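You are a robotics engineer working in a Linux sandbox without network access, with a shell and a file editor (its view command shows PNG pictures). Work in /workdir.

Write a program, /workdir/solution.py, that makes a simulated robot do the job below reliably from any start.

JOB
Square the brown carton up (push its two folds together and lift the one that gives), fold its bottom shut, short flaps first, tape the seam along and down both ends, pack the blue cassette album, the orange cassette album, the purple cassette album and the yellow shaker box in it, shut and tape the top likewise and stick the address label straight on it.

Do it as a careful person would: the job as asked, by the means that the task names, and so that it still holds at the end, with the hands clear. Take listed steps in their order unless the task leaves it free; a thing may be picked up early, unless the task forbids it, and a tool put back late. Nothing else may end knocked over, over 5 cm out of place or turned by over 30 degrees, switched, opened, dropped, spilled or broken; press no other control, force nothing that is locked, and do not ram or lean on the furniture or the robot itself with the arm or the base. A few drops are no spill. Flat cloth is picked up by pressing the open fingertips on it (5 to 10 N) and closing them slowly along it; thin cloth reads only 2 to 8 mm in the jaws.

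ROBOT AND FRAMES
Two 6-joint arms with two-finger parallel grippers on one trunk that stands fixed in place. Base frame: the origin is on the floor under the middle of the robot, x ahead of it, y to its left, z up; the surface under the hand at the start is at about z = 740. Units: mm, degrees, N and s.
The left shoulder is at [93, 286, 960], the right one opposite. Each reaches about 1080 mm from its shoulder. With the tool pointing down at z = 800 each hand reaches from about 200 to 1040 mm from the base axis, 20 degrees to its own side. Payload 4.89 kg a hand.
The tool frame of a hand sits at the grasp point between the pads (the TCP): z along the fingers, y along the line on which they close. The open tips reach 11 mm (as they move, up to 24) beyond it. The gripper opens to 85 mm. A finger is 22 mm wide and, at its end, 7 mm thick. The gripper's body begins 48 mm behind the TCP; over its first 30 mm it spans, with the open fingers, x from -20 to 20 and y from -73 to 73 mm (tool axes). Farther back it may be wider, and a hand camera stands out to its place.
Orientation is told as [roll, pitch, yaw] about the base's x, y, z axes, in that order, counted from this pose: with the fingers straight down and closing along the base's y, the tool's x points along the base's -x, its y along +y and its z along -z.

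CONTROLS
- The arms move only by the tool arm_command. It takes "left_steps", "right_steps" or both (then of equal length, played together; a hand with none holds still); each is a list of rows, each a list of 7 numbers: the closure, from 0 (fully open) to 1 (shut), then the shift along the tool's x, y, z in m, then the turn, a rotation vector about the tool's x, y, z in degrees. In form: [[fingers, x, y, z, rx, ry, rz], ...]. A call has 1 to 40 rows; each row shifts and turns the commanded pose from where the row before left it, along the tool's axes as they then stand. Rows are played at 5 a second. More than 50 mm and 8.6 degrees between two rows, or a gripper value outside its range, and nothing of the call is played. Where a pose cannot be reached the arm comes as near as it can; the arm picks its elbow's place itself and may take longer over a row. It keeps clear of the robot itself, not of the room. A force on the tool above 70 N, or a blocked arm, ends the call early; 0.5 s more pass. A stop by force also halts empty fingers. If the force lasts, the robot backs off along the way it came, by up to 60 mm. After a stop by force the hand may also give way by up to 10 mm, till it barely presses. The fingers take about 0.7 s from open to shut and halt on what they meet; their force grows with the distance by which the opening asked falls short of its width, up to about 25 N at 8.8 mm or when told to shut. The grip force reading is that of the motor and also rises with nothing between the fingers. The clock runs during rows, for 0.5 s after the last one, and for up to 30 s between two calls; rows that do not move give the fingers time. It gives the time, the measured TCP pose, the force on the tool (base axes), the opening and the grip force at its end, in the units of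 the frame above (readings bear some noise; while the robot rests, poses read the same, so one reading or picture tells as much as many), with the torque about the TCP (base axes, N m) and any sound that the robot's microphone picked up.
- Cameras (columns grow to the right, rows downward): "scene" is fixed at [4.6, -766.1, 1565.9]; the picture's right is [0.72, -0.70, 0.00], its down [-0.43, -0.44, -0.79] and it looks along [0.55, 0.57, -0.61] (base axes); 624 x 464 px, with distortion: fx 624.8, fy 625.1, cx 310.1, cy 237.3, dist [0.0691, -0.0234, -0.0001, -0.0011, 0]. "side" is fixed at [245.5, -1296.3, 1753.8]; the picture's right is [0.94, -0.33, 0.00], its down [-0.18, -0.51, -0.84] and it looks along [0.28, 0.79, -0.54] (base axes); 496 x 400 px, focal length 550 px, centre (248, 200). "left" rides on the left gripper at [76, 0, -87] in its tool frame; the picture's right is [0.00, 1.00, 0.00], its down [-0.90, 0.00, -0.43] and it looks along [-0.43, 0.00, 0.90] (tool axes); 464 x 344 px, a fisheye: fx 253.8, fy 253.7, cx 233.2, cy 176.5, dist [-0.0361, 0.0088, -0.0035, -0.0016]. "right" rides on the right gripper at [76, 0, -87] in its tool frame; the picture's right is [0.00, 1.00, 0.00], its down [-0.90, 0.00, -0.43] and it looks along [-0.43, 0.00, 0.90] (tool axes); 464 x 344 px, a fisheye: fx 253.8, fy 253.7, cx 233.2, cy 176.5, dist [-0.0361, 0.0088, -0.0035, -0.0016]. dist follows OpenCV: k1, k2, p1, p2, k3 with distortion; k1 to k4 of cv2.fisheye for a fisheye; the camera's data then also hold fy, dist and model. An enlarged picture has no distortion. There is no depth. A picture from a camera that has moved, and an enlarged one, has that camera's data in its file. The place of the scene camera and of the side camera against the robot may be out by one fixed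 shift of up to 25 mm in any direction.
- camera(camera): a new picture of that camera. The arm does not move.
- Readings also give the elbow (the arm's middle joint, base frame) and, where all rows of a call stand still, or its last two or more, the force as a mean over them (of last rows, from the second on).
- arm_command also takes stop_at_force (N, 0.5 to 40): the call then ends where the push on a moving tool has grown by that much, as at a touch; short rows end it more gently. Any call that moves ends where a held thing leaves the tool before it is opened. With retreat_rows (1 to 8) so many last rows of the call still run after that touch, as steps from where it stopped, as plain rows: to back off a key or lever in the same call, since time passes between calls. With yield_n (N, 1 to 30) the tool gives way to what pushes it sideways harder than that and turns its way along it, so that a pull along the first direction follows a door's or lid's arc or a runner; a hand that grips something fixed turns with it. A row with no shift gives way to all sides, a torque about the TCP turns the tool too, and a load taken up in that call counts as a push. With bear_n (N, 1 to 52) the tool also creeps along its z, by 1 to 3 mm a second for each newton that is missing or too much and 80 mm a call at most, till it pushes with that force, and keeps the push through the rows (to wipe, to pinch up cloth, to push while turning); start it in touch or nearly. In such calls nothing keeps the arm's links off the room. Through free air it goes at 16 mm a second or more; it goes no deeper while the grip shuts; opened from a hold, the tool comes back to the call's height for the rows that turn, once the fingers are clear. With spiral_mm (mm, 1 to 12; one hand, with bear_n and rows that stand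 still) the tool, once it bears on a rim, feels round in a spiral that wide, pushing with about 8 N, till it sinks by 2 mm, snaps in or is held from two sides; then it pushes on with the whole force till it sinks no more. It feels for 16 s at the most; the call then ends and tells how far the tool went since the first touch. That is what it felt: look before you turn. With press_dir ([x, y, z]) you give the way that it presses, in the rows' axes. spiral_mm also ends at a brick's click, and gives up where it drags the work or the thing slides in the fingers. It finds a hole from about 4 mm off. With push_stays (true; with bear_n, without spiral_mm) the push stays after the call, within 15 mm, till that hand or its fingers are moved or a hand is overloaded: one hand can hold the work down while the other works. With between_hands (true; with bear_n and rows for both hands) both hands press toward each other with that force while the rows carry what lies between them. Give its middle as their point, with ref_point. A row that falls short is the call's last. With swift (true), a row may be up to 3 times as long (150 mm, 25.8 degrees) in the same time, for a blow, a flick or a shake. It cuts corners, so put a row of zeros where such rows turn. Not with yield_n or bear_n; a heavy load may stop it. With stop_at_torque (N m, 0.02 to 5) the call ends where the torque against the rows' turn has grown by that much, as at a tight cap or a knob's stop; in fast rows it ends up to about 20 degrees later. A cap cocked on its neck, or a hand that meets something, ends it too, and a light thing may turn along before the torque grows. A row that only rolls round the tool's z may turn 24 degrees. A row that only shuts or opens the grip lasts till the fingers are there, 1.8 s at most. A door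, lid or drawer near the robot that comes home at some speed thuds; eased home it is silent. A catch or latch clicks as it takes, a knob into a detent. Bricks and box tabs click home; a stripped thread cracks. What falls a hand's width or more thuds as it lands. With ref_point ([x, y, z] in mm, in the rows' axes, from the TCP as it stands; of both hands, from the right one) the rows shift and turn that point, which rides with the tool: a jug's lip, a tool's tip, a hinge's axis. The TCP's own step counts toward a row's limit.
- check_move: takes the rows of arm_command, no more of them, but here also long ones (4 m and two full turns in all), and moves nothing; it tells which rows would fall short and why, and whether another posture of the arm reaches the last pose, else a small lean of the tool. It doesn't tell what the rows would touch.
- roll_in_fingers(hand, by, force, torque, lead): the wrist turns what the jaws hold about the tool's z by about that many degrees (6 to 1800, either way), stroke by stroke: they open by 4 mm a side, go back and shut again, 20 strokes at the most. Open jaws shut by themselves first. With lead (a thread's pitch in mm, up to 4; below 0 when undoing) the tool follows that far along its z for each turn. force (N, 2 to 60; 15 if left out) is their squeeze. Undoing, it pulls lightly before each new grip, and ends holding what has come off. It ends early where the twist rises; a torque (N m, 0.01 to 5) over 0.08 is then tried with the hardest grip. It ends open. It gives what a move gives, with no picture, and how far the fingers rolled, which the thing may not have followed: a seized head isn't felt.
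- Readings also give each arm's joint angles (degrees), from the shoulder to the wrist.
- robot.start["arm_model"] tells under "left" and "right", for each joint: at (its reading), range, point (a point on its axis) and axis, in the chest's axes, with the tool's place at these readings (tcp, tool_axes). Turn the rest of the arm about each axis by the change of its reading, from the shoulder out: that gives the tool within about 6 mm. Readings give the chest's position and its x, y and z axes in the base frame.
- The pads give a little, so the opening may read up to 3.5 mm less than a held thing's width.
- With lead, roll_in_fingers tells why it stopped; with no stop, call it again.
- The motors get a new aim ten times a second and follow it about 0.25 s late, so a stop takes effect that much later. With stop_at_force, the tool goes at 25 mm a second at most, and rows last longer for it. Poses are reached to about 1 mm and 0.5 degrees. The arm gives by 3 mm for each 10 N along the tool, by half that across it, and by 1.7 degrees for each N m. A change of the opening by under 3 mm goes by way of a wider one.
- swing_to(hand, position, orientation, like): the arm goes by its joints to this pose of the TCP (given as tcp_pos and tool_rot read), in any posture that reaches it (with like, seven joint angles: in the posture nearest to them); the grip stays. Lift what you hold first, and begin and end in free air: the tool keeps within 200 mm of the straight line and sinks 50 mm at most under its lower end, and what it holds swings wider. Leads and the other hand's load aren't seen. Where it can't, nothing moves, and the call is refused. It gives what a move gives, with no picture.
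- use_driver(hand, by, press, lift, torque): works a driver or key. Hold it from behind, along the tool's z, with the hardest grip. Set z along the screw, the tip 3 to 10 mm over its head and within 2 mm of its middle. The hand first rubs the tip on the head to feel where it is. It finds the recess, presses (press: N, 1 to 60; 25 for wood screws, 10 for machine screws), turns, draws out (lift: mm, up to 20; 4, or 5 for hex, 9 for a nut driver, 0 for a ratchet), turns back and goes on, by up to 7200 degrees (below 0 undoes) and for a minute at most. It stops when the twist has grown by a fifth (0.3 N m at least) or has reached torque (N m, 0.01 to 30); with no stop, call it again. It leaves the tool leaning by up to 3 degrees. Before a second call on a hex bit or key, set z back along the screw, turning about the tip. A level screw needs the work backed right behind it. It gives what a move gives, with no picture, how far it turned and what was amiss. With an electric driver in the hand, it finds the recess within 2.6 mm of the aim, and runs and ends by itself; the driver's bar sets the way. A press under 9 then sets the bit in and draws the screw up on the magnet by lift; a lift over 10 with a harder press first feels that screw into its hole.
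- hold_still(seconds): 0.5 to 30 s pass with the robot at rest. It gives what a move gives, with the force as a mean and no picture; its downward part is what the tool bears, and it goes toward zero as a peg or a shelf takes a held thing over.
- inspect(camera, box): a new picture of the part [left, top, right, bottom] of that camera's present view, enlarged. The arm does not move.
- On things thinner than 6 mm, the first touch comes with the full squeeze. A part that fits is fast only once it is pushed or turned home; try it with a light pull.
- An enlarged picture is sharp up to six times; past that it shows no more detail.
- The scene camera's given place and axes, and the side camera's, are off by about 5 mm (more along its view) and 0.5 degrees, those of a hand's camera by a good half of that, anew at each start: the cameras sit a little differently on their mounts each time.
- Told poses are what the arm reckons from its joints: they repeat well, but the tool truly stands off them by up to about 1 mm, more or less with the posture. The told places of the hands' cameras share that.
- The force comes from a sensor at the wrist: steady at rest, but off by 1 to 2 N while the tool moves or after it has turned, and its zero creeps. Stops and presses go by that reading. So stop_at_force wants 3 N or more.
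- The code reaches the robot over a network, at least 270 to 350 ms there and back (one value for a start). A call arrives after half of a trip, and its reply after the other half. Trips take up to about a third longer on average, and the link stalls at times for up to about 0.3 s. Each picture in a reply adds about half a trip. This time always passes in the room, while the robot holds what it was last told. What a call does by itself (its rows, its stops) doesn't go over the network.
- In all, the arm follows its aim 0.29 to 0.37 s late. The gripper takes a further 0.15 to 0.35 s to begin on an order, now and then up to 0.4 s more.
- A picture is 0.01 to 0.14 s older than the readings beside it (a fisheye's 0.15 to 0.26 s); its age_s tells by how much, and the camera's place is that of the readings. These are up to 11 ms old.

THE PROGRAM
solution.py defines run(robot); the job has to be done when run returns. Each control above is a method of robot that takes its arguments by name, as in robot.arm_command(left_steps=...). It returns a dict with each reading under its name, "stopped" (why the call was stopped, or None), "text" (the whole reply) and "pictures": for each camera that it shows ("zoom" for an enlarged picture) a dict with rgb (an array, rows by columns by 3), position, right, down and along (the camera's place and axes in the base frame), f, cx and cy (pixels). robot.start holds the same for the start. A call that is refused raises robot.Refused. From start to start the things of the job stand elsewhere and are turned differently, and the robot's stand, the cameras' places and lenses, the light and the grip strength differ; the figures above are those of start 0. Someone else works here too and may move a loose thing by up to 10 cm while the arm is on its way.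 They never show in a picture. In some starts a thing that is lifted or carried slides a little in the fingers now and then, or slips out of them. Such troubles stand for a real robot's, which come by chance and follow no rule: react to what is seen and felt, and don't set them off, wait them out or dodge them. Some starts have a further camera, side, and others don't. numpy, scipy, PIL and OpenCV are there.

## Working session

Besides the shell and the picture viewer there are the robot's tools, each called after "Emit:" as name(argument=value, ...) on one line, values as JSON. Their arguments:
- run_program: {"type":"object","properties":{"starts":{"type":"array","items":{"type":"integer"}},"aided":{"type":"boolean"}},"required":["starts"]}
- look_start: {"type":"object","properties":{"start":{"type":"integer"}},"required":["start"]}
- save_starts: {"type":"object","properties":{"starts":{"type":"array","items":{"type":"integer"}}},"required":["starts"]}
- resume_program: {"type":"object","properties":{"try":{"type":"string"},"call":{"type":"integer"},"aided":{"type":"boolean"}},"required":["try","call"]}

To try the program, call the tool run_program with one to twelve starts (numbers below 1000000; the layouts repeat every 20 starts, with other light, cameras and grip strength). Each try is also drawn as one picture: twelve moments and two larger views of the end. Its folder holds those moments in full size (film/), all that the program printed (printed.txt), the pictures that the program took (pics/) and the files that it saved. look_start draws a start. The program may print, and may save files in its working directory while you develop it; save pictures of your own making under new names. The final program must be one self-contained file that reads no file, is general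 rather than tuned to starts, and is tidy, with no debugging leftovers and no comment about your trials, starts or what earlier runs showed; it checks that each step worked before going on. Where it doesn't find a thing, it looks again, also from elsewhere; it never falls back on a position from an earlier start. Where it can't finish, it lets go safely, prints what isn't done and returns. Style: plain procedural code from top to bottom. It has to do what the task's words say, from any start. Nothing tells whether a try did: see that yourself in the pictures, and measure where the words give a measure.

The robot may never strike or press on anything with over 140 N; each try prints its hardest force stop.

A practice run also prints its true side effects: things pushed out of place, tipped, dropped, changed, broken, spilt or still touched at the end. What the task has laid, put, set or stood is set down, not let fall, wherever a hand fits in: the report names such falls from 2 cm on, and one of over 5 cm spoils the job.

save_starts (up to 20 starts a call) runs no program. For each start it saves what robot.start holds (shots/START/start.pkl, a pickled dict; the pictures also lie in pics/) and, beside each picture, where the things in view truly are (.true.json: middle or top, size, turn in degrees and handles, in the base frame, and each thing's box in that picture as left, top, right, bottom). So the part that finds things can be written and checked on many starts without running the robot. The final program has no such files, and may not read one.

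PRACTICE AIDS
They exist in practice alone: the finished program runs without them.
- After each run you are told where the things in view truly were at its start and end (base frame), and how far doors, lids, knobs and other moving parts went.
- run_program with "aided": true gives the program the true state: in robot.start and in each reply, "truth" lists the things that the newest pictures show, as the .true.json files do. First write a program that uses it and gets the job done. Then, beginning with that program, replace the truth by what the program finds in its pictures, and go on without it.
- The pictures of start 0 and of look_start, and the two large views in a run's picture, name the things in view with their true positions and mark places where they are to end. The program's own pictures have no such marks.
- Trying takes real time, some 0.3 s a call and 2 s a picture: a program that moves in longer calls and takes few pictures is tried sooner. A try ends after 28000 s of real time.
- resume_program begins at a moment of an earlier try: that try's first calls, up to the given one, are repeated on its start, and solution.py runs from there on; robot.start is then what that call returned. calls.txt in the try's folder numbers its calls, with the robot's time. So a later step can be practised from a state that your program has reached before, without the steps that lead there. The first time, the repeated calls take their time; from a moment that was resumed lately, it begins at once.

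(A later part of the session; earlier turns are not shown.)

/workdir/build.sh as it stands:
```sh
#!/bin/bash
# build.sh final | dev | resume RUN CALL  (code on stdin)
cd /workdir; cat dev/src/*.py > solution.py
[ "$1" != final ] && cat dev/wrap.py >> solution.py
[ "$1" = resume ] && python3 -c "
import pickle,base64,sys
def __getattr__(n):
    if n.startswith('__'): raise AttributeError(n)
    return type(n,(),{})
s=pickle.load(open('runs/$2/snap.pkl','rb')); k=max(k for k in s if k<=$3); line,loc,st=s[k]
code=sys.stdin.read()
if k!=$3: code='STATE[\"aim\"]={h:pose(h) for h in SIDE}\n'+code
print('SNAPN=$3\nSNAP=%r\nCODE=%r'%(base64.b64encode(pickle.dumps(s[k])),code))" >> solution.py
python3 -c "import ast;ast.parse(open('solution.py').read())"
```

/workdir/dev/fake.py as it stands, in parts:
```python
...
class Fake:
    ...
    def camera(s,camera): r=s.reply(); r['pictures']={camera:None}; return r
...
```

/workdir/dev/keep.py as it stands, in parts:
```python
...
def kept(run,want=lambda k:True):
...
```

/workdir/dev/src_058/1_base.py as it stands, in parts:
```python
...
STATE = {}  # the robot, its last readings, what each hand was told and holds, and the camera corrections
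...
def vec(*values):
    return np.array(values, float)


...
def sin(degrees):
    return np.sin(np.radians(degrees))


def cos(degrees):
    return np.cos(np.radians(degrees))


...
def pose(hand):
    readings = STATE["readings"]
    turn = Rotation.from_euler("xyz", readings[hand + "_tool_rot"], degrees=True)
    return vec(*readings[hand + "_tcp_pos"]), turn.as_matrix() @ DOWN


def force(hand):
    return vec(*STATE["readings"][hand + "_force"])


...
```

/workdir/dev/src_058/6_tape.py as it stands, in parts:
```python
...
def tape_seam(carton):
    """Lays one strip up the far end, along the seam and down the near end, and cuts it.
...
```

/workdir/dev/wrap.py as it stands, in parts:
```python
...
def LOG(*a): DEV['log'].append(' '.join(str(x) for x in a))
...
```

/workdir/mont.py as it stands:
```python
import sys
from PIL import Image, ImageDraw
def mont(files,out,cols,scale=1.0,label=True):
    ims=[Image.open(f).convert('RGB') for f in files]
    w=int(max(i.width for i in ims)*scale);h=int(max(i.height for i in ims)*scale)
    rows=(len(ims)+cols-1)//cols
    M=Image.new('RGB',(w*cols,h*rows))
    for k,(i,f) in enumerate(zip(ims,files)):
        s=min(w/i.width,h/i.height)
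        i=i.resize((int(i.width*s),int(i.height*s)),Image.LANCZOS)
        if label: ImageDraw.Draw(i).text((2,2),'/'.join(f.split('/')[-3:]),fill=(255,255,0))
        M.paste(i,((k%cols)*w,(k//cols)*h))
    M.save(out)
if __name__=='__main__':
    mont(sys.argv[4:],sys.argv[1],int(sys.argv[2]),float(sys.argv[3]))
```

View /tmp/m.png

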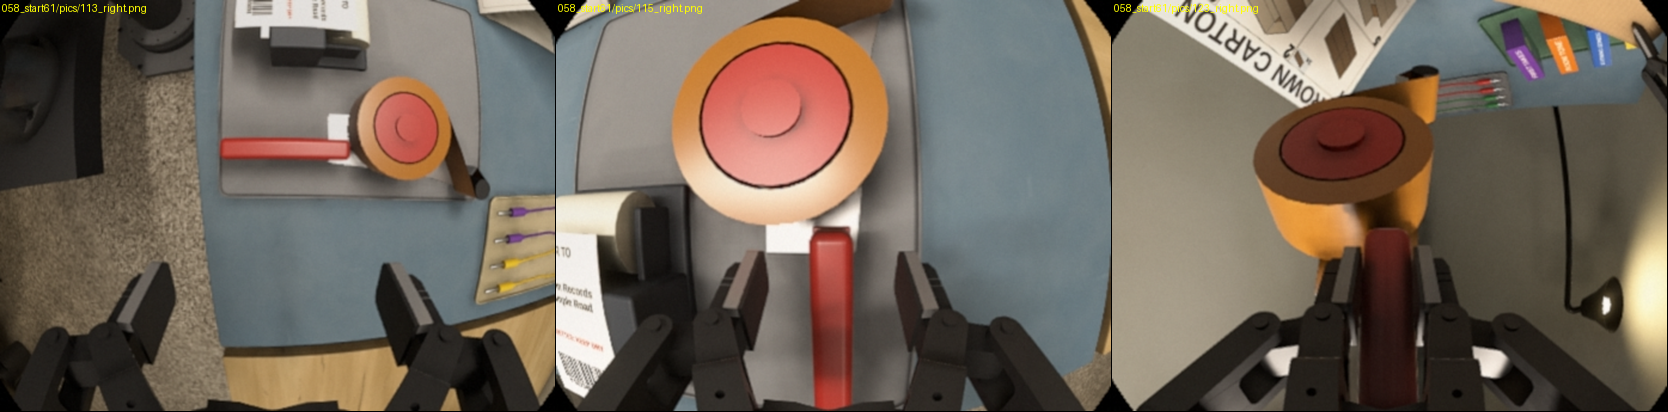

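```bash
cd /workdir; cat dev/wrap.py; cat dev/off.py | head -60; cat dev/keep.py
```

```text
# ---------------------------------------------------------------- dev only
import sys, pickle, traceback, base64, copy
np.set_printoptions(precision=1, suppress=True, linewidth=200)
DEV = dict(n=0, log=[], T={}, snap={}, line=0)
def LOG(*a): DEV['log'].append(' '.join(str(x) for x in a))
def small(loc):
    out = {}
    for k, v in loc.items():
        try:
            if k not in ('robot', 'bench', 'pics', 'pic') and len(pickle.dumps(v)) < 5000: out[k] = copy.deepcopy(v)
        except Exception: pass
    return out
def where():
    f = sys._getframe(2); out = []; loc = {}
    while f:
        n = f.f_code.co_name
        if n in (JOB, 'run', '<module>'):
            loc.update(small(f.f_locals))
            if f.f_lineno != DEV['line']: DEV['line'] = f.f_lineno; LOG('== after call', DEV['n'], 'line', f.f_lineno, out[-1:])
            break
        if n not in ('move', 'travel', 'look', 'picture', 'grip', '<listcomp>', 'g'): out.append('%s:%d' % (n, f.f_lineno)); loc.update(small(f.f_locals))
        f = f.f_back
    DEV['snap'][DEV['n']] = (DEV['line'], loc, small({k: v for k, v in STATE.items() if k != 'readings'}))
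    return '<'.join(out[:2])
_call = call
def call(control, **k):
    w = where(); r = _call(control, **k); DEV['n'] += 1
    if control == 'camera':
        for t in r.get('truth') or []: DEV['T'][t['name']] = dict(t, n=DEV['n'])
    if control == 'arm_command':
        LOG(DEV['n'], '%.0fs' % r['clock'], w, *['%s%s F%s o%.1f g%.0f' % (h[0], np.int32(np.round(r[h + '_tcp_pos'])), force(h), opening(h), r[h + '_grasp_force']) for h in SIDE if h + '_steps' in k],
            *[l[:150] for l in r['text'].splitlines() if re.match('heard|stopped|.*out of reach', l)])
    elif control == 'camera': LOG(DEV['n'], 'pic', k['camera'], w)
    return r
def true_place(name):
    T = {k: t for k, t in DEV['T'].items() if t['n'] > DEV['n'] - 2 or DEV['n'] < 25}; c = lambda n: vec(*T[n]['centre']); B = 'brown carton'
    if name == 'flat carton': return c(B) + 77 * heading(T[B]['yaw']), T[B]['yaw']
    if name == 'opened carton': return c(B + ' back wall'), T[B]['yaw']
    if name == 'tape gun': return vec(*T['red tape gun']['handles'][0]), T['red tape gun']['yaw']
    if 'label' in name: return c('address label'), T['address label']['yaw'] + 90
    if name[:4] in ('open', 'shut'):
        a, b = (B + ' left wall', B + ' right wall') if B + ' left wall' in T and B + ' right wall' in T else (B, B + ' back wall')
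        return (c(a) + c(b)) / 2, T[B]['yaw'] if B in T else yaw_of(c(a) - c(b))
    n = [k for k in T if k.startswith(name.split()[0]) and 'plug' not in k][0]; return c(n), T[n]['yaw']
def spy(name, report):
    f = globals()[name]
    def g(*a, **k):
        r = f(*a, **k)
        try: report(r, *a)
        except Exception as e: LOG('   spy', name, repr(e))
        return r
    globals()[name] = g
spy('search', lambda r, *a: DEV.update(score=r[1])); spy('fit', lambda r, *a: DEV.update(share=r[1], last=r[0]))
def keep(kind, pics, *a): DEV.setdefault('keep', []).append((DEV['n'], kind, [{k: v for k, v in p.items() if k != 'smooth'} for p in pics], a, STATE['mount'], {h: pose(h) for h in SIDE}, {k: t for k, t in DEV['T'].items() if t['n'] > DEV['n'] - 2}))
spy('picture', lambda r, *a: DEV.update(pic=r))
def rep_locate(r, pics, name, *a):
    keep(sys._getframe(2).f_code.co_name, pics, name, *a)
    p = r or DEV['last']; err = ''
    try: c, y = true_place(name); err = 'err %s %.1f' % ((p[0] - c)[:2], wrap(yaw_of(p[1]) - y, 90))
    except (KeyError, IndexError): pass
    ang = ' '.join('%s%.0f' % (''.join(w[0] for w in n.split()[2:4]), t['now']) for n, t in sorted(DEV['T'].items()) if 'now' in t and t['n'] > DEV['n'] - 2) if THINGS[name][0] == 'brown' and name[0] != 'f' else ''
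    LOG('   LOC', name, 'ok' if r else 'NONE', p[0][:2], '%.1f s%.2f q%.2f' % (yaw_of(p[1]), DEV['score'], DEV['share']), err, ang)
spy('locate', rep_locate)
def rep_grasp(r):
    keep('grasp', [DEV['pic']])
    s = 'None'
    if r: s = '%s tau %.1f' % (r[0], np.degrees(np.arctan2(r[1][0, 2], -r[1][2, 2])))
    g = DEV['T'].get('red tape gun')
    if g:
        p, R = pose('right'); h = R.T @ (vec(*g['handles'][0]) - p); d = R.T @ (vec(*g['centre']) - p) - h; tau = np.arctan2(d[2], d[0])
        s += ' true u %.1f w %.1f tau %.1f' % (-h @ vec(np.cos(tau), 0, np.sin(tau)), -h @ vec(np.sin(tau), 0, -np.cos(tau)), np.degrees(tau))
    LOG('   GRASP', s)
spy('see_grasp', rep_grasp); spy('calibrate', lambda *a: LOG('   MOUNT', STATE['mount'])); spy('map_bench', lambda r, *a: cv2.imwrite('bench.png', np.uint8(np.clip(r[1] * 4 + 60 * (r[1] > 0), 0, 255))))
for _n in [n for n in globals() if n.startswith('is_') or n in ('roomy_place', 'work_place')]: spy(_n, lambda r, *a, n=_n: LOG('   ' + n.upper(), r))
JOB = 'do_job' if 'do_job' in globals() else 'run'
_run = run
_job = do_job
def do_job_(to_do):
    try: _job(to_do)
    except Exception as e:
        print('FAIL after call', DEV['n'], ['%s:%d' % (f.name, f.lineno) for f in traceback.extract_tb(e.__traceback__)][1:]); raise
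do_job = do_job_
spy('is_packed', lambda r, *a: keep('packed', [DEV['pic']], *a))
def run(robot):
    try:
        if 'SNAP' in globals():
            line, loc, st = pickle.loads(base64.b64decode(SNAP)); STATE.update(st, robot=robot, readings=robot.start); DEV['n'] = SNAPN
            globals().update({k: v for k, v in loc.items() if k not in globals()}); exec(CODE, globals(), loc)
        else: _run(robot)
    except Exception as e:
        print('FAIL after call', DEV['n'], repr(e)[:200], ['%s:%d' % (f.name, f.lineno) for f in traceback.extract_tb(e.__traceback__)][1:])
    print('calls', DEV['n'], 'clock', STATE['readings'].get('clock'))
    open('log.txt', 'w').write('\n'.join(DEV['log']) + '\n'); pickle.dump(DEV['snap'], open('snap.pkl', 'wb')); pickle.dump([(*k[:2], [{a: None if a == 'rgb' else b for a, b in dict(p, sum=int(p['rgb'].sum())).items()} for p in k[2]], *k[3:]) for k in DEV.get('keep', [])], open('keep.pkl', 'wb'))
"""offline reach check of dev/src over the layouts: python3 dev/off.py [starts]"""
import sys,glob,warnings,pickle,os; warnings.simplefilter('ignore'); sys.path.insert(0,'/workdir/dev')
import numpy as np, lay, fake, grid, inspect
src=''.join(open(f).read() for f in sorted(glob.glob('/workdir/dev/src/*.py')))
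LOW=('arm_command','move','travel','grip','look','call','press','hold_down','stroke','find','find_carton','flag')
def flag(s,kind,val,info=''):
    f=sys._getframe(1)
    while f.f_code.co_name in LOW: f=f.f_back
    k=(f.f_code.co_name,f.f_lineno,kind)
    if k not in s.log or val<s.log[k][0]: s.log[k]=(val,info)
fake.Fake.flag=flag
def worst(log):
    w={}
    for k,v in log.items():
        if (k[0],k[2]) not in w or v[0]<w[k[0],k[2]][1][0]: w[k[0],k[2]]=(k,v)
    return [x for x in w.values() if not('hits' in x[0][2] and 'feeder' not in x[0][2] and x[1][0]>3)]
def one(s):
    G={}; exec(compile(src,'sol','exec'),G); globals().update({k:v for k,v in G.items() if k[0]!='_'})
    L=lay.layout(s); T=L['T']; c=at_height(L['c'],748); e=heading(L['yaw'])
    def mk(h):
        p=grid.load(f'/workdir/shots/{s}/pics/000_{h}.png'); p.update(hand=h,axes=np.column_stack([p['right'],p['down'],p['along']]),smooth=cv2.GaussianBlur(np.float32(p['rgb'])/255,(0,0),.8)); return p
    STATE['mount']={h:np.zeros(6) for h in SIDE}; pics=[mk('left'),mk('right')]
    lab=T.get('address label'); lab=(vec(*lab['centre']),heading(lab['yaw']+90)) if lab else G['locate'](pics,'label',(c-300*Y,X),300,45)
    E=min(lab[0][0]-110,c[0]-165)
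    P={'flat carton':(c,e),'label':lab,'tape gun':(lab[0]-lab[1]*12-across(lab[1])*155,lab[1])}
    boxes=[('feeder',lab[0]+lab[1]*26-38*Z,rot(Z,yaw_of(lab[1])),vec(59,58,37))]
    for k in range(5): boxes.append(('leaflet',vec(E+395+96,c[1],740+26+53*k),np.eye(3),vec(96-19*(k+.5),260,26)))
    for n,t in T.items():
        if 'album' in n or 'shaker' in n:
            P[n.replace(' cassette','').replace(' box','')]=(vec(*t['centre']),heading(t['yaw'])); boxes.append((n.split()[0],vec(*t['centre']),rot(Z,t['yaw']),vec(*t['size'])/2))
    o=P['orange album']; v=across(o[1])
    for n,k in(('blue album',-74),('purple album',74),('yellow shaker',-152)): P.setdefault(n,(o[0]+v*k,o[1]))
    def bare(pics,g,ring):
        im=np.uint8((g[...,0]>E)&~((g[...,0]>E+395)&(abs(g[...,1]-c[1])<240)))
        for poly in(L['ot'],lay.rect(lab[0]+85*lab[1]-72*across(lab[1]),yaw_of(lab[1]),(340,280))): cv2.fillPoly(im,[np.int32(((poly-g[0,0,:2])/2)[:,::-1].round())],0)
        return im>0
    st={}
    def locate(pics,name,guess,*a):
        if name=='flat carton' and st.get('open'): return None
        p=P.get(name,guess); return at_height(p[0],THINGS[name][2]),p[1]
    def wrapf(n,after):
        f=G[n]
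        def g(*a,**k): r=f(*a,**k); after(r,*a); return r
        G[n]=g
    def slid(r,a,b): P['flat carton']=b; st['slide']=((b[0]-a[0])[:2],round(yaw_of(b[1])-yaw_of(a[1])))
    wrapf('slide_flat',slid); wrapf('open_carton',lambda *a:st.update(open=1)); wrapf('work_place',lambda r,*a:st.update(spot=r[0][:2]))
    def picked(r,n,*a): R.boxes=[b for b in R.boxes if b[0]!=n.split()[0]]
    wrapf('pick_item',picked)
    def force(h):
        f=sys._getframe(1); n=f.f_code.co_name; l=f.f_locals
        if n=='open_carton' and 'zero' in l: return -l['carton'][1]*28*SIDE[h]
        if n=='turn_over' and 'zero' in l: return -across(l['carton'][1])*8*SIDE[h]
        if n=='stroke' and 'zero' in l: return l['out']*7
        return np.zeros(3)
    def opening(h):
        f=sys._getframe(1); n=f.f_code.co_name
        return f.f_locals.get('width') or 1
    G.update(tape_contrast=lambda *a:1,picture=lambda h:None,calibrate=lambda p:0,search=lambda *a:((c,e),1),locate=locate,bare_bench=bare,force=force,opening=opening,press=lambda *a,**k:0,see_grasp=lambda:gun_grasp(30+s%2*13,47,0))
    G.update({k:(lambda *a,**k:True) for k in G if k.startswith('is_') and k!='is_taped'})
    R=fake.Fake(boxes=boxes); R.q={h:np.array(pickle.load(open(f'/workdir/shots/{s}/start.pkl','rb'))[h+'_joint angles'],float) for h in SIDE}; R.cmd={h:fake.fk(h,R.q[h])[:2] for h in SIDE}; R.start=R.reply()
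"""from keep import *: loads dev/src; kept(rundir) -> [(n, caller, pics, args, mount, poses, truth)] with pictures restored; use(k) sets STATE"""
import glob,pickle,numpy as np,cv2
from PIL import Image
exec(''.join(open(f).read() for f in sorted(glob.glob('/workdir/dev/src/*.py'))))
np.set_printoptions(precision=1, suppress=True, linewidth=200)
def kept(run,want=lambda k:True):
    ims={}
    for f in glob.glob(run+'/pics/*.png'):
        im=np.array(Image.open(f).convert('RGB')); ims[int(im.sum())]=im,f
    for k in pickle.load(open(run+'/keep.pkl','rb')):
        if not want(k): continue
        if any(p['sum'] not in ims for p in k[2]): print('missing pic',run,k[0]); continue
        for p in k[2]: p['rgb'],p['file']=ims[p['sum']]; p['smooth']=cv2.GaussianBlur(np.float32(p['rgb'])/255,(0,0),.8)
        STATE['mount']=k[4]; STATE['readings']={}; STATE['aim']={}
        for h,(p,R) in k[5].items(): STATE['readings'].update({h+'_tcp_pos':p,h+'_tool_rot':Rotation.from_matrix(R@DOWN).as_euler('xyz',degrees=True)})
        yield k
```

```bash
cd /workdir; awk '/== after call .* line 1366/{f=1} f' runs/058_start74/log.txt | cut -c1-170 | head -110
```

```text
== after call 253 line 1366 ['tape:1068']
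254 697s find:533<grasp_gun:933 r[ 601 -552  989] F[-0.6 -0.4 -1. ] o85.1 g0
256 pic right find:533<grasp_gun:933
   LOC tape gun ok [ 596.2 -498.3] -0.6 s0.68 q0.99  
257 705s grasp_gun:935<tape:1068 r[ 646 -499  825] F[ 0.2  0.2 -0.1] o55.3 g0
258 pic right is_still_there:549<grasp_gun:936
   IS_STILL_THERE True
259 709s grasp_gun:936<tape:1068 r[ 647 -499  775] F[-0.3  0.1  0.1] o55.3 g0
260 711s take:249<grasp_gun:937 r[ 647 -499  775] F[1.3 0.  0.1] o22.0 g26
261 713s lift_gun:945<tape:1071 r[ 646 -499  835] F[-0.1 -0.2 -4.6] o22.0 g26
262 716s lift_gun:946<tape:1071 r[ 646 -499 1055] F[-0.1  0.  -4.4] o22.0 g25
263 724s tape_seam:1011<tape:1072 r[ 789  -80 1097] F[-5.5 -3.2 -4.1] o22.0 g26
264 pic right see_grasp:893<tape_seam:1012
   GRASP [46.2  0.  30.1] tau 29.9
265 734s put_gun_back:951<tape:1073 r[ 644 -500  992] F[-0.2  0.  -3.7] o22.0 g26
266 736s put_gun_back:951<tape:1073 r[ 644 -501  838] F[ 0.1 -0.1 -4.3] o22.0 g26
267 pic right see_grasp:893<put_gun_back:952
   GRASP [44.4  0.  31.1] tau 29.5
268 740s put_gun_back:953<tape:1073 r[ 641 -499  802] F[-0.1 -0.2 -3.3] o22.0 g26 stopped in row 9 (right hand): the force on the tool changed by as much as was asked; th
269 742s let_go:259<put_gun_back:954 r[ 641 -499  802] F[-0.2 -0.2  0.1] o55.6 g0
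270 745s put_gun_back:955<tape:1073 r[ 642 -498 1003] F[-0.6  0.1  0. ] o55.6 g0
271 750s find:533<grasp_gun:933 r[ 597 -552  987] F[-1.2 -0.7 -0.6] o85.1 g0
273 pic right find:533<grasp_gun:933
   LOC tape gun ok [ 595.6 -498.3] -0.9 s0.67 q1.00  
274 758s grasp_gun:935<tape:1068 r[ 645 -500  824] F[-0.6 -0.4  0.2] o55.3 g0
275 pic right is_still_there:549<grasp_gun:936
   IS_STILL_THERE True
276 762s grasp_gun:936<tape:1068 r[ 646 -499  775] F[0.1 0.4 0.1] o55.3 g0
277 764s take:249<grasp_gun:937 r[ 646 -499  776] F[0.4 0.1 0.2] o22.0 g26
278 766s lift_gun:945<tape:1071 r[ 645 -499  836] F[ 0.3  0.5 -4.7] o22.0 g26
279 769s lift_gun:946<tape:1071 r[ 645 -499 1056] F[-0.2  0.1 -4.7] o22.0 g25
280 778s tape_seam:1011<tape:1072 r[ 788  -81 1100] F[-4.8 -2.9 -4.6] o22.0 g26
281 pic right see_grasp:893<tape_seam:1012
   GRASP [45.4  0.   0.8] tau 44.0
282 781s carry:1009<tape_seam:1015 r[790 -80 986] F[-4.8 -2.8 -4.6] o22.0 g26
283 783s stroke:979<tape_seam:1016 r[777 -73 986] F[-5.  -2.8 -4.6] o22.0 g26
284 784s stroke:983<tape_seam:1016 r[757 -64 990] F[ 3.2 -5.5 -4.8] o22.9 g26 heard: rip
285 787s stroke:983<tape_seam:1016 r[ 759  -65 1024] F[ 0.2 -5.5 -4.9] o22.9 g26 heard: rip
286 790s carry:1009<tape_seam:1017 r[ 734  -51 1053] F[-4.6 -3.1 -4.7] o22.0 g25
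287 pic right see_grasp:893<tape_seam:1018
   GRASP [44.9  0.   0.5] tau 44.0
288 792s stroke:979<tape_seam:1019 r[ 714  -40 1052] F[-5.2 -2.6 -4.5] o22.0 g26
289 794s stroke:983<tape_seam:1019 r[ 712  -40 1047] F[-5.6 -3.   3.6] o22.0 g26 heard: rip
290 795s stroke:983<tape_seam:1019 r[ 695  -31 1047] F[-4.3 -4.3  4.2] o22.0 g25 heard: rip
291 797s stroke:983<tape_seam:1019 r[ 662  -14 1047] F[-4.  -3.6  2.2] o22.0 g25 heard: rip
292 803s steady:997<tape_seam:1020 l[659  60 886] F[-1.   0.4  2.7] o85.1 g0
293 804s hold_down:808<steady:998 l[658  59 867] F[-0.8  0.1  2.5] o85.1 g0
294 806s hold_down:810<steady:998 l[658  59 856] F[-6.   0.1 14.6] o85.7 g0
295 808s press:280<hold_down:811 l[658  59 855] F[-5.1  0.2 19.9] o85.7 g1
296 809s carry:1009<tape_seam:1021 r[ 662  -14 1050] F[-4.9 -2.7 -4.6] o22.0 g26
297 pic right see_grasp:893<tape_seam:1022
   GRASP [45.1  0.   0.1] tau 44.3
298 812s stroke:979<tape_seam:1023 r[ 596   20 1032] F[-4.4 -3.1 -4.4] o22.0 g25
299 814s stroke:983<tape_seam:1023 r[ 590   23 1023] F[-5.4 -2.7  4.3] o22.0 g26
300 817s stroke:983<tape_seam:1023 r[ 553   42 1022] F[-3.9 -3.2  3.6] o22.0 g26 heard: rip
301 820s stroke:983<tape_seam:1023 r[ 490   74 1023] F[-3.6 -2.9  2.6] o22.0 g26 heard: rip, rip
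302 822s stroke:983<tape_seam:1023 r[ 446   97 1023] F[-5.6 -2.   2. ] o22.0 g26 heard: rip
303 826s carry:1009<tape_seam:1024 r[395 123 992] F[-4.2 -2.7 -4.5] o22.0 g26
304 pic right see_grasp:893<tape_seam:1025
   GRASP [45.7  0.  -0.4] tau 44.2
305 828s stroke:979<tape_seam:1026 r[394 125 972] F[-4.8 -2.7 -3.8] o22.0 g26
306 830s stroke:983<tape_seam:1026 r[408 118 980] F[-10.3   0.1  -3.8] o22.3 g26 heard: rip
307 831s stroke:983<tape_seam:1026 r[408 117 963] F[-11.    0.1  -3.1] o22.3 g26 heard: rip
308 833s stroke:983<tape_seam:1026 r[408 117 946] F[-10.8   0.6  -2.9] o22.3 g26 heard: rip
309 834s carry:1009<tape_seam:1031 r[420 112 953] F[-6.6 -2.2 -4. ] o22.3 g26
310 836s carry:1009<tape_seam:1031 r[427 108 959] F[-7.4 -1.6 -3.3] o22.3 g26 heard: snap
311 839s carry:1009<tape_seam:1034 r[ 442  100 1078] F[-5.4 -2.7 -4.6] o22.3 g26
312 845s tape_seam:1035<tape:1072 l[ 519  400 1090] F[ 0.3  0.2 -1. ] o85.1 g0
313 854s put_gun_back:951<tape:1073 r[ 644 -498  988] F[ 0.1  0.3 -4.2] o22.0 g26
314 856s put_gun_back:951<tape:1073 r[ 644 -498  835] F[ 0.1  0.3 -3.7] o22.0 g26
315 pic right see_grasp:893<put_gun_back:952
   GRASP [37.3  0.   2.6] tau 48.1
316 861s put_gun_back:953<tape:1073 r[ 634 -498  779] F[-0.7 -0.2 -1.7] o22.0 g26 stopped in row 14 (right hand): the force on the tool changed by as much as was asked; t
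317 862s let_go:259<put_gun_back:954 r[ 635 -497  780] F[ 0.1 -0.3  0.2] o55.6 g0
318 865s put_gun_back:955<tape:1073 r[ 637 -498  976] F[ 0.1 -0.1 -0.4] o55.6 g0
319 870s is_taped:1055<tape:1079 l[542 157 926] F[ 1.7  1.1 -2. ] o85.1 g0 r[ 720 -150  923] F[-1.5 -1.2 -1.7] o85.1 g0
321 pic left is_taped:1055<tape:1079
322 pic right is_taped:1055<tape:1079
   LOC shut top ok [633.4   1.4] 152.5 s0.62 q0.90  
   IS_TAPED True
323 879s tape:1080 r[ 520 -400 1089] F[-3.3 -2.6 -0.9] o85.1 g0
324 883s find:533<find_carton:556 l[ 654   52 1008] F[ 1.4  0.6 -2.3] o85.1 g0
326 pic left find:533<find_carton:556
   LOC shut top ok [633.9   1.1] 152.4 s0.88 q0.84  
== after call 326 line 1368 ['put_label_on:1335']
327 890s put_label_on:1335 l[ 521  400 1090] F[ 0.5  0.7 -1.5] o85.1 g0
328 894s find:533<pick_label:1284 r[ 668 -344  937] F[-4.3 -2.9 -1.6] o85.1 g0
330 pic right find:533<pick_label:1284
   LOC label ok [ 612.7 -344.1] 0.2 s0.49 q1.00  
331 902s pick_label:1293<put_label_on:1336 r[ 551 -381  867] F[-3.4 -1.8 -1.4] o34.4 g0
332 pic right is_still_there:549<pick_label:1295
   IS_STILL_THERE False
333 905s pick_label:1300<put_label_on:1336 r[ 551 -381  957] F[-3.2 -2.1 -1.6] o34.4 g0
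334 910s find:533<pick_label:1284 r[ 666 -344  936] F[-4.4 -2.8 -1.7] o85.1 g0
336 pic right find:533<pick_label:1284
   LOC label ok [ 613.2 -344.1] 0.2 s0.46 q1.00  
337 918s pick_label:1293<put_label_on:1336 r[ 552 -381  866] F[-3.2 -1.8 -1.1] o33.7 g0
   IS_STILL_THERE True
338 921s pick_label:1295<put_label_on:1336 r[ 572 -380  826] F[-0.2 -0.2  0. ] o33.7 g0
339 924s pick_label:1297<put_label_on:1336 r[ 574 -381  845] F[-0.1 -0.2 -0.3] o33.7 g0
340 926s pick_label:1298<put_label_on:1336 r[ 573 -381  846] F[-2.9 -0.9  3.8] o0.4 g18
341 929s pick_label:1299<put_label_on:1336 r[ 547 -381  876] F[ 0.1 -0.4 -0.5] o0.4 g19
342 931s pick_label:1300<put_label_on:1336 r[ 548 -381  966] F[-0.3 -0.3 -0.7] o0.4 g19
343 936s find:533<find_carton:556 l[ 658   48 1008] F[ 0.7  0.5 -2.7] o85.1 g0
345 pic left find:533<find_carton:556
   LOC shut top ok [634.   1.] 152.4 s0.88 q0.84  
346 943s put_label_on:1338 l[ 520  400 1090] F[ 0.2  0.5 -0.8] o85.1 g0
347 948s stick_label:1318<put_label_on:1339 r[605 -69 965] F[ 0.6 -0.2  0.6] o0.4 g18
348 954s stick_label:1320<put_label_on:1339 r[573 -51 891] F[1.1 0.1 0.9] o0.4 g18
349 960s stick_label:1321<put_label_on:1339 l[660 -47 888] F[ 0.9  0.4 -4. ] o0.0 g19
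```

```bash
cd /workdir; cat > /tmp/a.py <<'E'
import sys; sys.path.insert(0,'dev')
from keep import *
for r in ('runs/058_start74','runs/058_start60'):
  for k in kept(r,lambda k:k[1]=='is_taped'):
    print(*[p['file'] for p in k[2]],end=' ')
E
F=$(python3 /tmp/a.py); echo $F; python3 mont.py /tmp/m.png 2 1.7 $(echo $F | cut -d' ' -f3,4,7,8)
```

```text
runs/058_start74/pics/174_left.png runs/058_start74/pics/175_right.png runs/058_start74/pics/370_left.png runs/058_start74/pics/371_right.png runs/058_start60/pics/158_left.png runs/058_start60/pics/159_right.png runs/058_start60/pics/344_left.png runs/058_start60/pics/345_right.png
```

View /tmp/m.png

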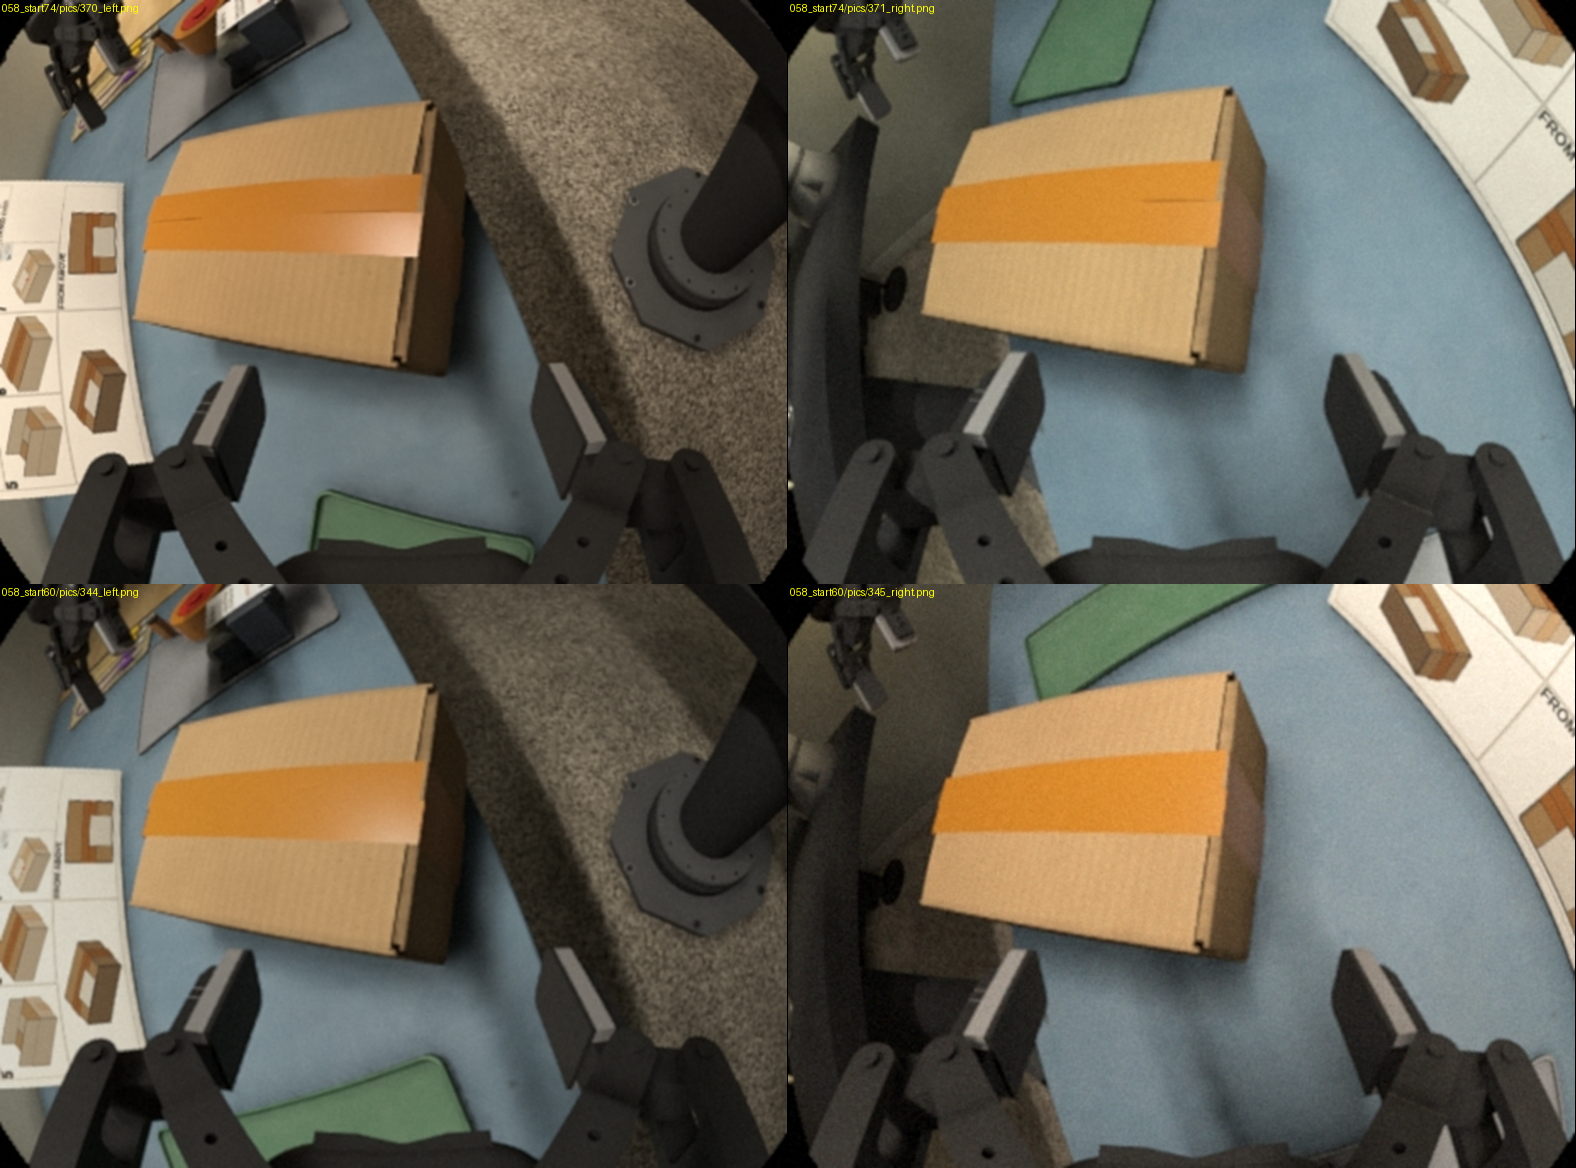

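```bash
cd /workdir; cat > dev/trace.txt <<'E'
_move = move
def move2(*a, **k):
    r = _move(*a, **k)
    T = {t['name']: t for t in STATE['robot'].camera(camera='scene')['truth']}
    LOG('      ANG', [(n[13:], t['now']) for n, t in T.items() if 'top flap' in n], force('left'), pose('left')[0])
    return r
globals().update(_move=_move, move=move2)
tape_seam(carton)
E
./build.sh resume 058_start74 279 < dev/trace.txt; grep -n "hold_seam" runs/058_start74/log.txt | cut -c1-150; for r in runs/058_start*; do echo $r $(grep -o "rip" $r/log.txt | wc -l); done
```

```text
88:78 208s hold_seam:819<fold_flaps:852 l[562  38 991] F[-1.5 -1.1  1.5] o84.8 g0
89:79 209s hold_seam:820<fold_flaps:852 l[563  38 983] F[-1.5 -1.8  1.4] o84.8 g0
90:80 211s hold_seam:822<fold_flaps:852 l[564  38 930] F[-0.5 -2.1 11.6] o86.8 g3
91:81 212s press:280<hold_seam:823 l[564  38 930] F[-2.5 -1.1 14.4] o86.8 g4
276:247 677s hold_seam:819<fold_flaps:852 l[566  38 914] F[-0.7 -0.1  0.7] o85.1 g0
277:248 678s hold_seam:820<fold_flaps:852 l[567  37 906] F[-1.2 -0.1  0.7] o85.1 g0
278:249 680s hold_seam:822<fold_flaps:852 l[568  36 853] F[ 1.1 -0.4 13. ] o86.8 g2
runs/058_start60 24
runs/058_start61 0
runs/058_start63 26
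runs/058_start65 25
runs/058_start66 25
runs/058_start68 26
runs/058_start69 24
runs/058_start72 26
runs/058_start73 24
runs/058_start74 24
```

Emit:
resume_program(try="058_start74", call=279, aided=true)

```text
start 74: the program ran to its end; ended at 862 s after 62 calls; force stops 0; side effects: to gun is still touched; picture: runs/059_start74/film.png
truly, at the start (base frame, mm): brown carton middle [691.0, 15.0, 742.0], turned -89.0 degrees; blue cassette album middle [710.0, 399.0, 780.0], turned 149.0 degrees; brown carton inside top [648.0, 14.0, 821.0], turned -89.0 degrees; orange cassette album middle [675.0, 334.0, 780.0], turned 151.0 degrees; purple cassette album middle [639.0, 269.0, 780.0], turned 153.0 degrees; yellow shaker box middle [739.0, 472.0, 778.0], turned 155.0 degrees; address label middle [614.0, -344.0, 819.0], turned -90.0 degrees; brown carton back bottom flap middle [606.0, -142.0, 751.0], turned to 0.0 degrees (shut 90.0, open 0.0); brown carton front bottom flap middle [603.0, 13.0, 742.0], turned to 0.0 degrees (shut 90.0, open 0.0); brown carton right bottom flap middle [611.0, -179.0, 744.0], turned to -0.0 degrees (shut 90.0, open 0.0); brown carton left bottom flap middle [606.0, 51.0, 748.0], turned to 0.0 degrees (shut 90.0, open 0.0); brown carton back wall middle [694.0, -140.0, 751.0], turned to 178.0 degrees (shut 90.0, open 0.0); brown carton right wall middle [695.0, -178.0, 744.0], turned to 2.0 degrees (shut 90.0, open 0.0); brown carton left wall middle [690.0, 53.0, 748.0], turned to 2.0 degrees (shut 90.0, open 0.0); brown carton back top flap middle [781.0, -138.0, 751.0], turned to 0.0 degrees (shut 90.0, open 0.0); brown carton front top flap middle [778.0, 17.0, 742.0], turned to 0.0 degrees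 (shut 90.0, open 0.0)
truly, at the end (base frame, mm): brown carton middle [598.0, -70.0, 790.0], turned 152.0 degrees; blue cassette album middle [704.0, -47.0, 783.0], turned 62.0 degrees; brown carton inside top [634.0, 1.0, 748.0], turned 152.0 degrees; orange cassette album middle [555.0, 33.0, 783.0], turned 63.0 degrees; purple cassette album middle [611.0, 3.0, 781.0], turned 63.0 degrees; yellow shaker box middle [662.0, -12.0, 780.0], turned -117.0 degrees; address label middle [614.0, -344.0, 819.0], turned -90.0 degrees; red tape gun middle [473.0, 84.0, 1040.0], turned -29.0 degrees; brown carton right top flap middle [565.0, 38.0, 834.0], turned to 89.6 degrees (shut 90.0, open 0.0); brown carton right wall middle [529.0, 56.0, 790.0], turned to 88.6 degrees (shut 90.0, open 0.0); brown carton back top flap middle [650.0, 38.0, 840.0], turned to 86.8 degrees (shut 90.0, open 0.0); brown carton front top flap middle [616.0, -35.0, 840.0], turned to 86.8 degrees (shut 90.0, open 0.0); brown carton back wall middle [668.0, 73.0, 790.0], turned to 91.4 degrees (shut 90.0, open 0.0); brown carton left top flap middle [701.0, -35.0, 834.0], turned to 89.6 degrees (shut 90.0, open 0.0); order tray middle [691.0, 364.0, 746.0], turned 151.0 degrees; brown carton back bottom flap middle [650.0, 38.0, 742.0], turned to 90.0 degrees (shut 90.0, open 0.0)
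truly, parts that move: brown carton back bottom flap turns from 90 (shut) to 0 (open) degrees: 0 at the start, -0.5 to 90 on the way, 90 at the end; brown carton front bottom flap turns from 90 (shut) to 0 (open) degrees: 0 at the start, -6.2 to 90.3 on the way, 90 at the end; brown carton right bottom flap turns from 90 (shut) to 0 (open) degrees: -0 at the start, -0.3 to 90 on the way, 89.7 at the end; brown carton left bottom flap turns from 90 (shut) to 0 (open) degrees: 0 at the start, -0.8 to 90 on the way, 89.7 at the end; brown carton back wall turns from 90 (shut) to 0 (open) degrees: 178 at the start, 59.6 to 178 on the way, 91.4 at the end; brown carton right wall turns from 90 (shut) to 0 (open) degrees: 2 at the start, 2 to 120.4 on the way, 88.6 at the end; brown carton left wall turns from 90 (shut) to 0 (open) degrees: 2 at the start, 2 to 120.4 on the way, 88.6 at the end; brown carton back top flap turns from 90 (shut) to 0 (open) degrees: 0 at the start, -1.7 to 90.3 on the way, 86.8 at the end
calls 312 clock 860.9
```

```bash
cd /workdir; sed -e "s/ top flap//g; s/[()',]//g" runs/059_start74/log.txt | cut -c1-150 | grep -v "pic \|GRASP"
```

```text
== after call 279 line 8 [tape_seam:1011]
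280 778s move2:3<tape_seam:1011 r[ 788  -81 1100] F[-4.8 -2.9 -4.6] o22.0 g26
      ANG [right 89.4 back 82.7 front 84.0 left 89.5] [-2.2  1.  10. ] [567.4  36.7 857.2]
282 782s move2:3<carry:1009 r[789 -79 986] F[-4.9 -3.1 -4.1] o22.0 g26
      ANG [right 89.4 back 82.7 front 84.0 left 89.5] [-1.5  1.1  9.8] [567.5  36.7 857.2]
283 784s move2:3<stroke:979 r[777 -73 986] F[-5.  -3.  -4.3] o22.0 g26
      ANG [right 89.4 back 82.7 front 84.0 left 89.5] [-1.4  0.8  9.9] [567.5  36.7 857.2]
284 786s move2:3<stroke:983 r[757 -64 990] F[ 2.6 -5.6 -4.6] o22.9 g26 heard: rip
      ANG [right 89.4 back 82.7 front 84.0 left 89.5] [-2.8  0.8 10.4] [567.2  36.8 857.2]
285 789s move2:3<stroke:983 r[ 758  -64 1024] F[ 0.8 -5.9 -5.3] o22.9 g26 heard: rip
      ANG [right 89.4 back 82.7 front 84.0 left 89.5] [-3.1  1.6 10.2] [567.2  36.8 857.2]
286 793s move2:3<carry:1009 r[ 734  -52 1053] F[-4.8 -2.9 -5.2] o22.0 g26
      ANG [right 89.4 back 82.7 front 84.0 left 89.5] [-2.6  1.3  9.9] [567.2  36.8 857.2]
288 796s move2:3<stroke:979 r[ 714  -40 1052] F[-4.7 -3.1 -4.6] o22.0 g26
      ANG [right 89.4 back 82.8 front 84.0 left 89.5] [-2.4  1.1 10.1] [567.2  36.8 857.2]
289 798s move2:3<stroke:983 r[ 712  -39 1047] F[-5.2 -2.8  3.4] o22.0 g26 heard: rip
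      ANG [right 89.6 back 86.4 front 86.7 left 89.6] [-1.3 -0.4  5.7] [567.1  36.3 855.2]
290 800s move2:3<stroke:983 r[ 696  -30 1047] F[-3.9 -3.3  4.2] o22.0 g26 heard: rip
      ANG [right 89.6 back 86.4 front 86.7 left 89.6] [-1.2 -0.3  5.3] [567.1  36.3 855.2]
291 802s move2:3<stroke:983 r[ 662  -13 1047] F[-4.1 -3.5  3.7] o22.0 g25 heard: rip
      ANG [right 89.6 back 86.5 front 86.8 left 89.6] [-1.7 -0.4  5.6] [567.1  36.3 855.2]
292 808s move2:3<steady:997 l[659  59 886] F[-1.2  0.3  2.4] o85.1 g0
      ANG [back 86.5 right 89.6 front 86.8 left 89.6] [-1.2  0.3  2.4] [659.   59.3 885.9]
293 810s move2:3<hold_down:808 l[658  60 867] F[-0.7  0.3  2.9] o85.1 g0
      ANG [back 86.5 right 89.6 front 86.8 left 89.6] [-0.7  0.3  2.9] [658.2  59.6 867.4]
294 813s move2:3<hold_down:810 l[658  59 856] F[-3.2  0.4 14.3] o85.7 g0
      ANG [back 86.5 right 89.6 front 86.8 left 89.6] [-3.2  0.4 14.3] [658.   59.2 855.6]
295 815s move2:3<press:280 l[658  59 855] F[-4.6  0.6 20.1] o85.7 g0
      ANG [back 86.5 right 89.6 front 86.8 left 89.6] [-4.6  0.6 20.1] [658.   59.2 855.4]
296 816s move2:3<carry:1009 r[ 663  -14 1050] F[-5.  -2.9 -4.4] o22.0 g26
      ANG [back 86.5 right 89.6 front 86.8 left 89.6] [-4.6  1.  20.5] [658.   59.2 855.4]
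298 821s move2:3<stroke:979 r[ 598   21 1030] F[-4.5 -3.  -4.2] o22.0 g26
      ANG [back 86.6 right 89.6 front 86.8 left 89.6] [-4.8  0.1 20. ] [658.1  59.2 855.4]
299 823s move2:3<stroke:983 r[ 591   23 1022] F[-4.6 -2.7  4.8] o22.0 g26
      ANG [back 86.6 right 89.6 front 86.8 left 89.6] [-4.2  0.2 19.7] [658.1  59.2 855.4]
300 826s move2:3<stroke:983 r[ 554   43 1022] F[-3.5 -3.6  2.6] o22.0 g26 heard: rip
      ANG [back 86.6 right 89.6 front 86.8 left 89.6] [-4.7  0.2 19.5] [658.1  59.2 855.4]
301 830s move2:3<stroke:983 r[ 492   75 1022] F[-3.8 -3.5  2.5] o22.0 g26 heard: rip rip
      ANG [back 86.7 right 89.6 front 86.8 left 89.6] [-4.2 -0.2 20. ] [658.2  59.2 855.3]
302 833s move2:3<stroke:983 r[ 448   97 1022] F[-4.3 -3.1  3.6] o22.0 g26 heard: rip
      ANG [back 86.7 right 89.6 front 86.8 left 89.6] [-4.3 -0.6 19.8] [658.2  59.2 855.3]
303 837s move2:3<carry:1009 r[396 124 991] F[-4.5 -2.9 -3.8] o22.0 g26
      ANG [back 86.7 right 89.6 front 86.8 left 89.6] [-5.1  0.5 19.8] [658.2  59.2 855.3]
305 840s move2:3<stroke:979 r[394 126 972] F[-4.3 -3.  -3.8] o22.0 g26
      ANG [back 86.7 right 89.6 front 86.8 left 89.6] [-4.6  0.3 19.7] [658.3  59.2 855.3]
306 842s move2:3<stroke:983 r[408 119 981] F[-10.1   0.6  -3.1] o22.3 g26 heard: rip
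      ANG [back 86.7 right 89.6 front 86.8 left 89.6] [-4.1  0.2 19.6] [658.3  59.2 855.3]
307 844s move2:3<stroke:983 r[408 118 964] F[-10.8   0.1  -3.4] o22.3 g26 heard: rip
      ANG [back 86.7 right 89.6 front 86.8 left 89.6] [-3.7 -0.2 19.8] [658.4  59.2 855.3]
308 846s move2:3<stroke:983 r[408 118 946] F[-10.6   0.2  -3.2] o22.3 g25 heard: rip
      ANG [back 86.8 right 89.6 front 86.8 left 89.6] [-3.1 -0.1 19.4] [658.5  59.2 855.3]
309 848s move2:3<carry:1009 r[419 112 953] F[-5.5 -2.4 -4.1] o22.3 g26
      ANG [back 86.8 right 89.6 front 86.8 left 89.6] [-3.3  0.6 19.9] [658.5  59.2 855.3]
310 850s move2:3<carry:1009 r[426 109 959] F[-6.9 -1.6 -4.7] o22.3 g26 heard: snap
      ANG [back 86.8 right 89.6 front 86.8 left 89.6] [-3.5  0.5 19.8] [658.5  59.1 855.3]
311 854s move2:3<carry:1009 r[ 442  102 1077] F[-5.1 -2.9 -4.7] o22.3 g27
      ANG [back 86.8 right 89.6 front 86.8 left 89.6] [-3.3 -0.5 19.3] [658.5  59.3 855.4]
312 861s move2:3<tape_seam:1035 l[ 520  400 1089] F[-0.1  0.3 -1.2] o85.1 g0
      ANG [right 89.6 back 86.8 front 86.8 left 89.6] [-0.1  0.3 -1.2] [ 519.6  399.9 1088.9]
```

```bash
cd /workdir
cat > /tmp/r.txt <<'E'
for cam in ('scene','right'):
    r = STATE['robot'].camera(camera=cam)
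    g = [t for t in r['truth'] if 'gun' in t['name']]
    print(g)
p, R = pose('right'); g=g[0]; h = R.T @ (vec(*g['handles'][0]) - p); d = R.T @ (vec(*g['centre']) - p) - h; tau = np.arctan2(d[2], d[0])
print(' true u %.1f w %.1f tau %.1f' % (-h @ vec(np.cos(tau), 0, np.sin(tau)), -h @ vec(np.sin(tau), 0, -np.cos(tau)), np.degrees(tau)))
E
./build.sh resume 058_start61 95 < /tmp/r.txt
```

```text
(no output)
```

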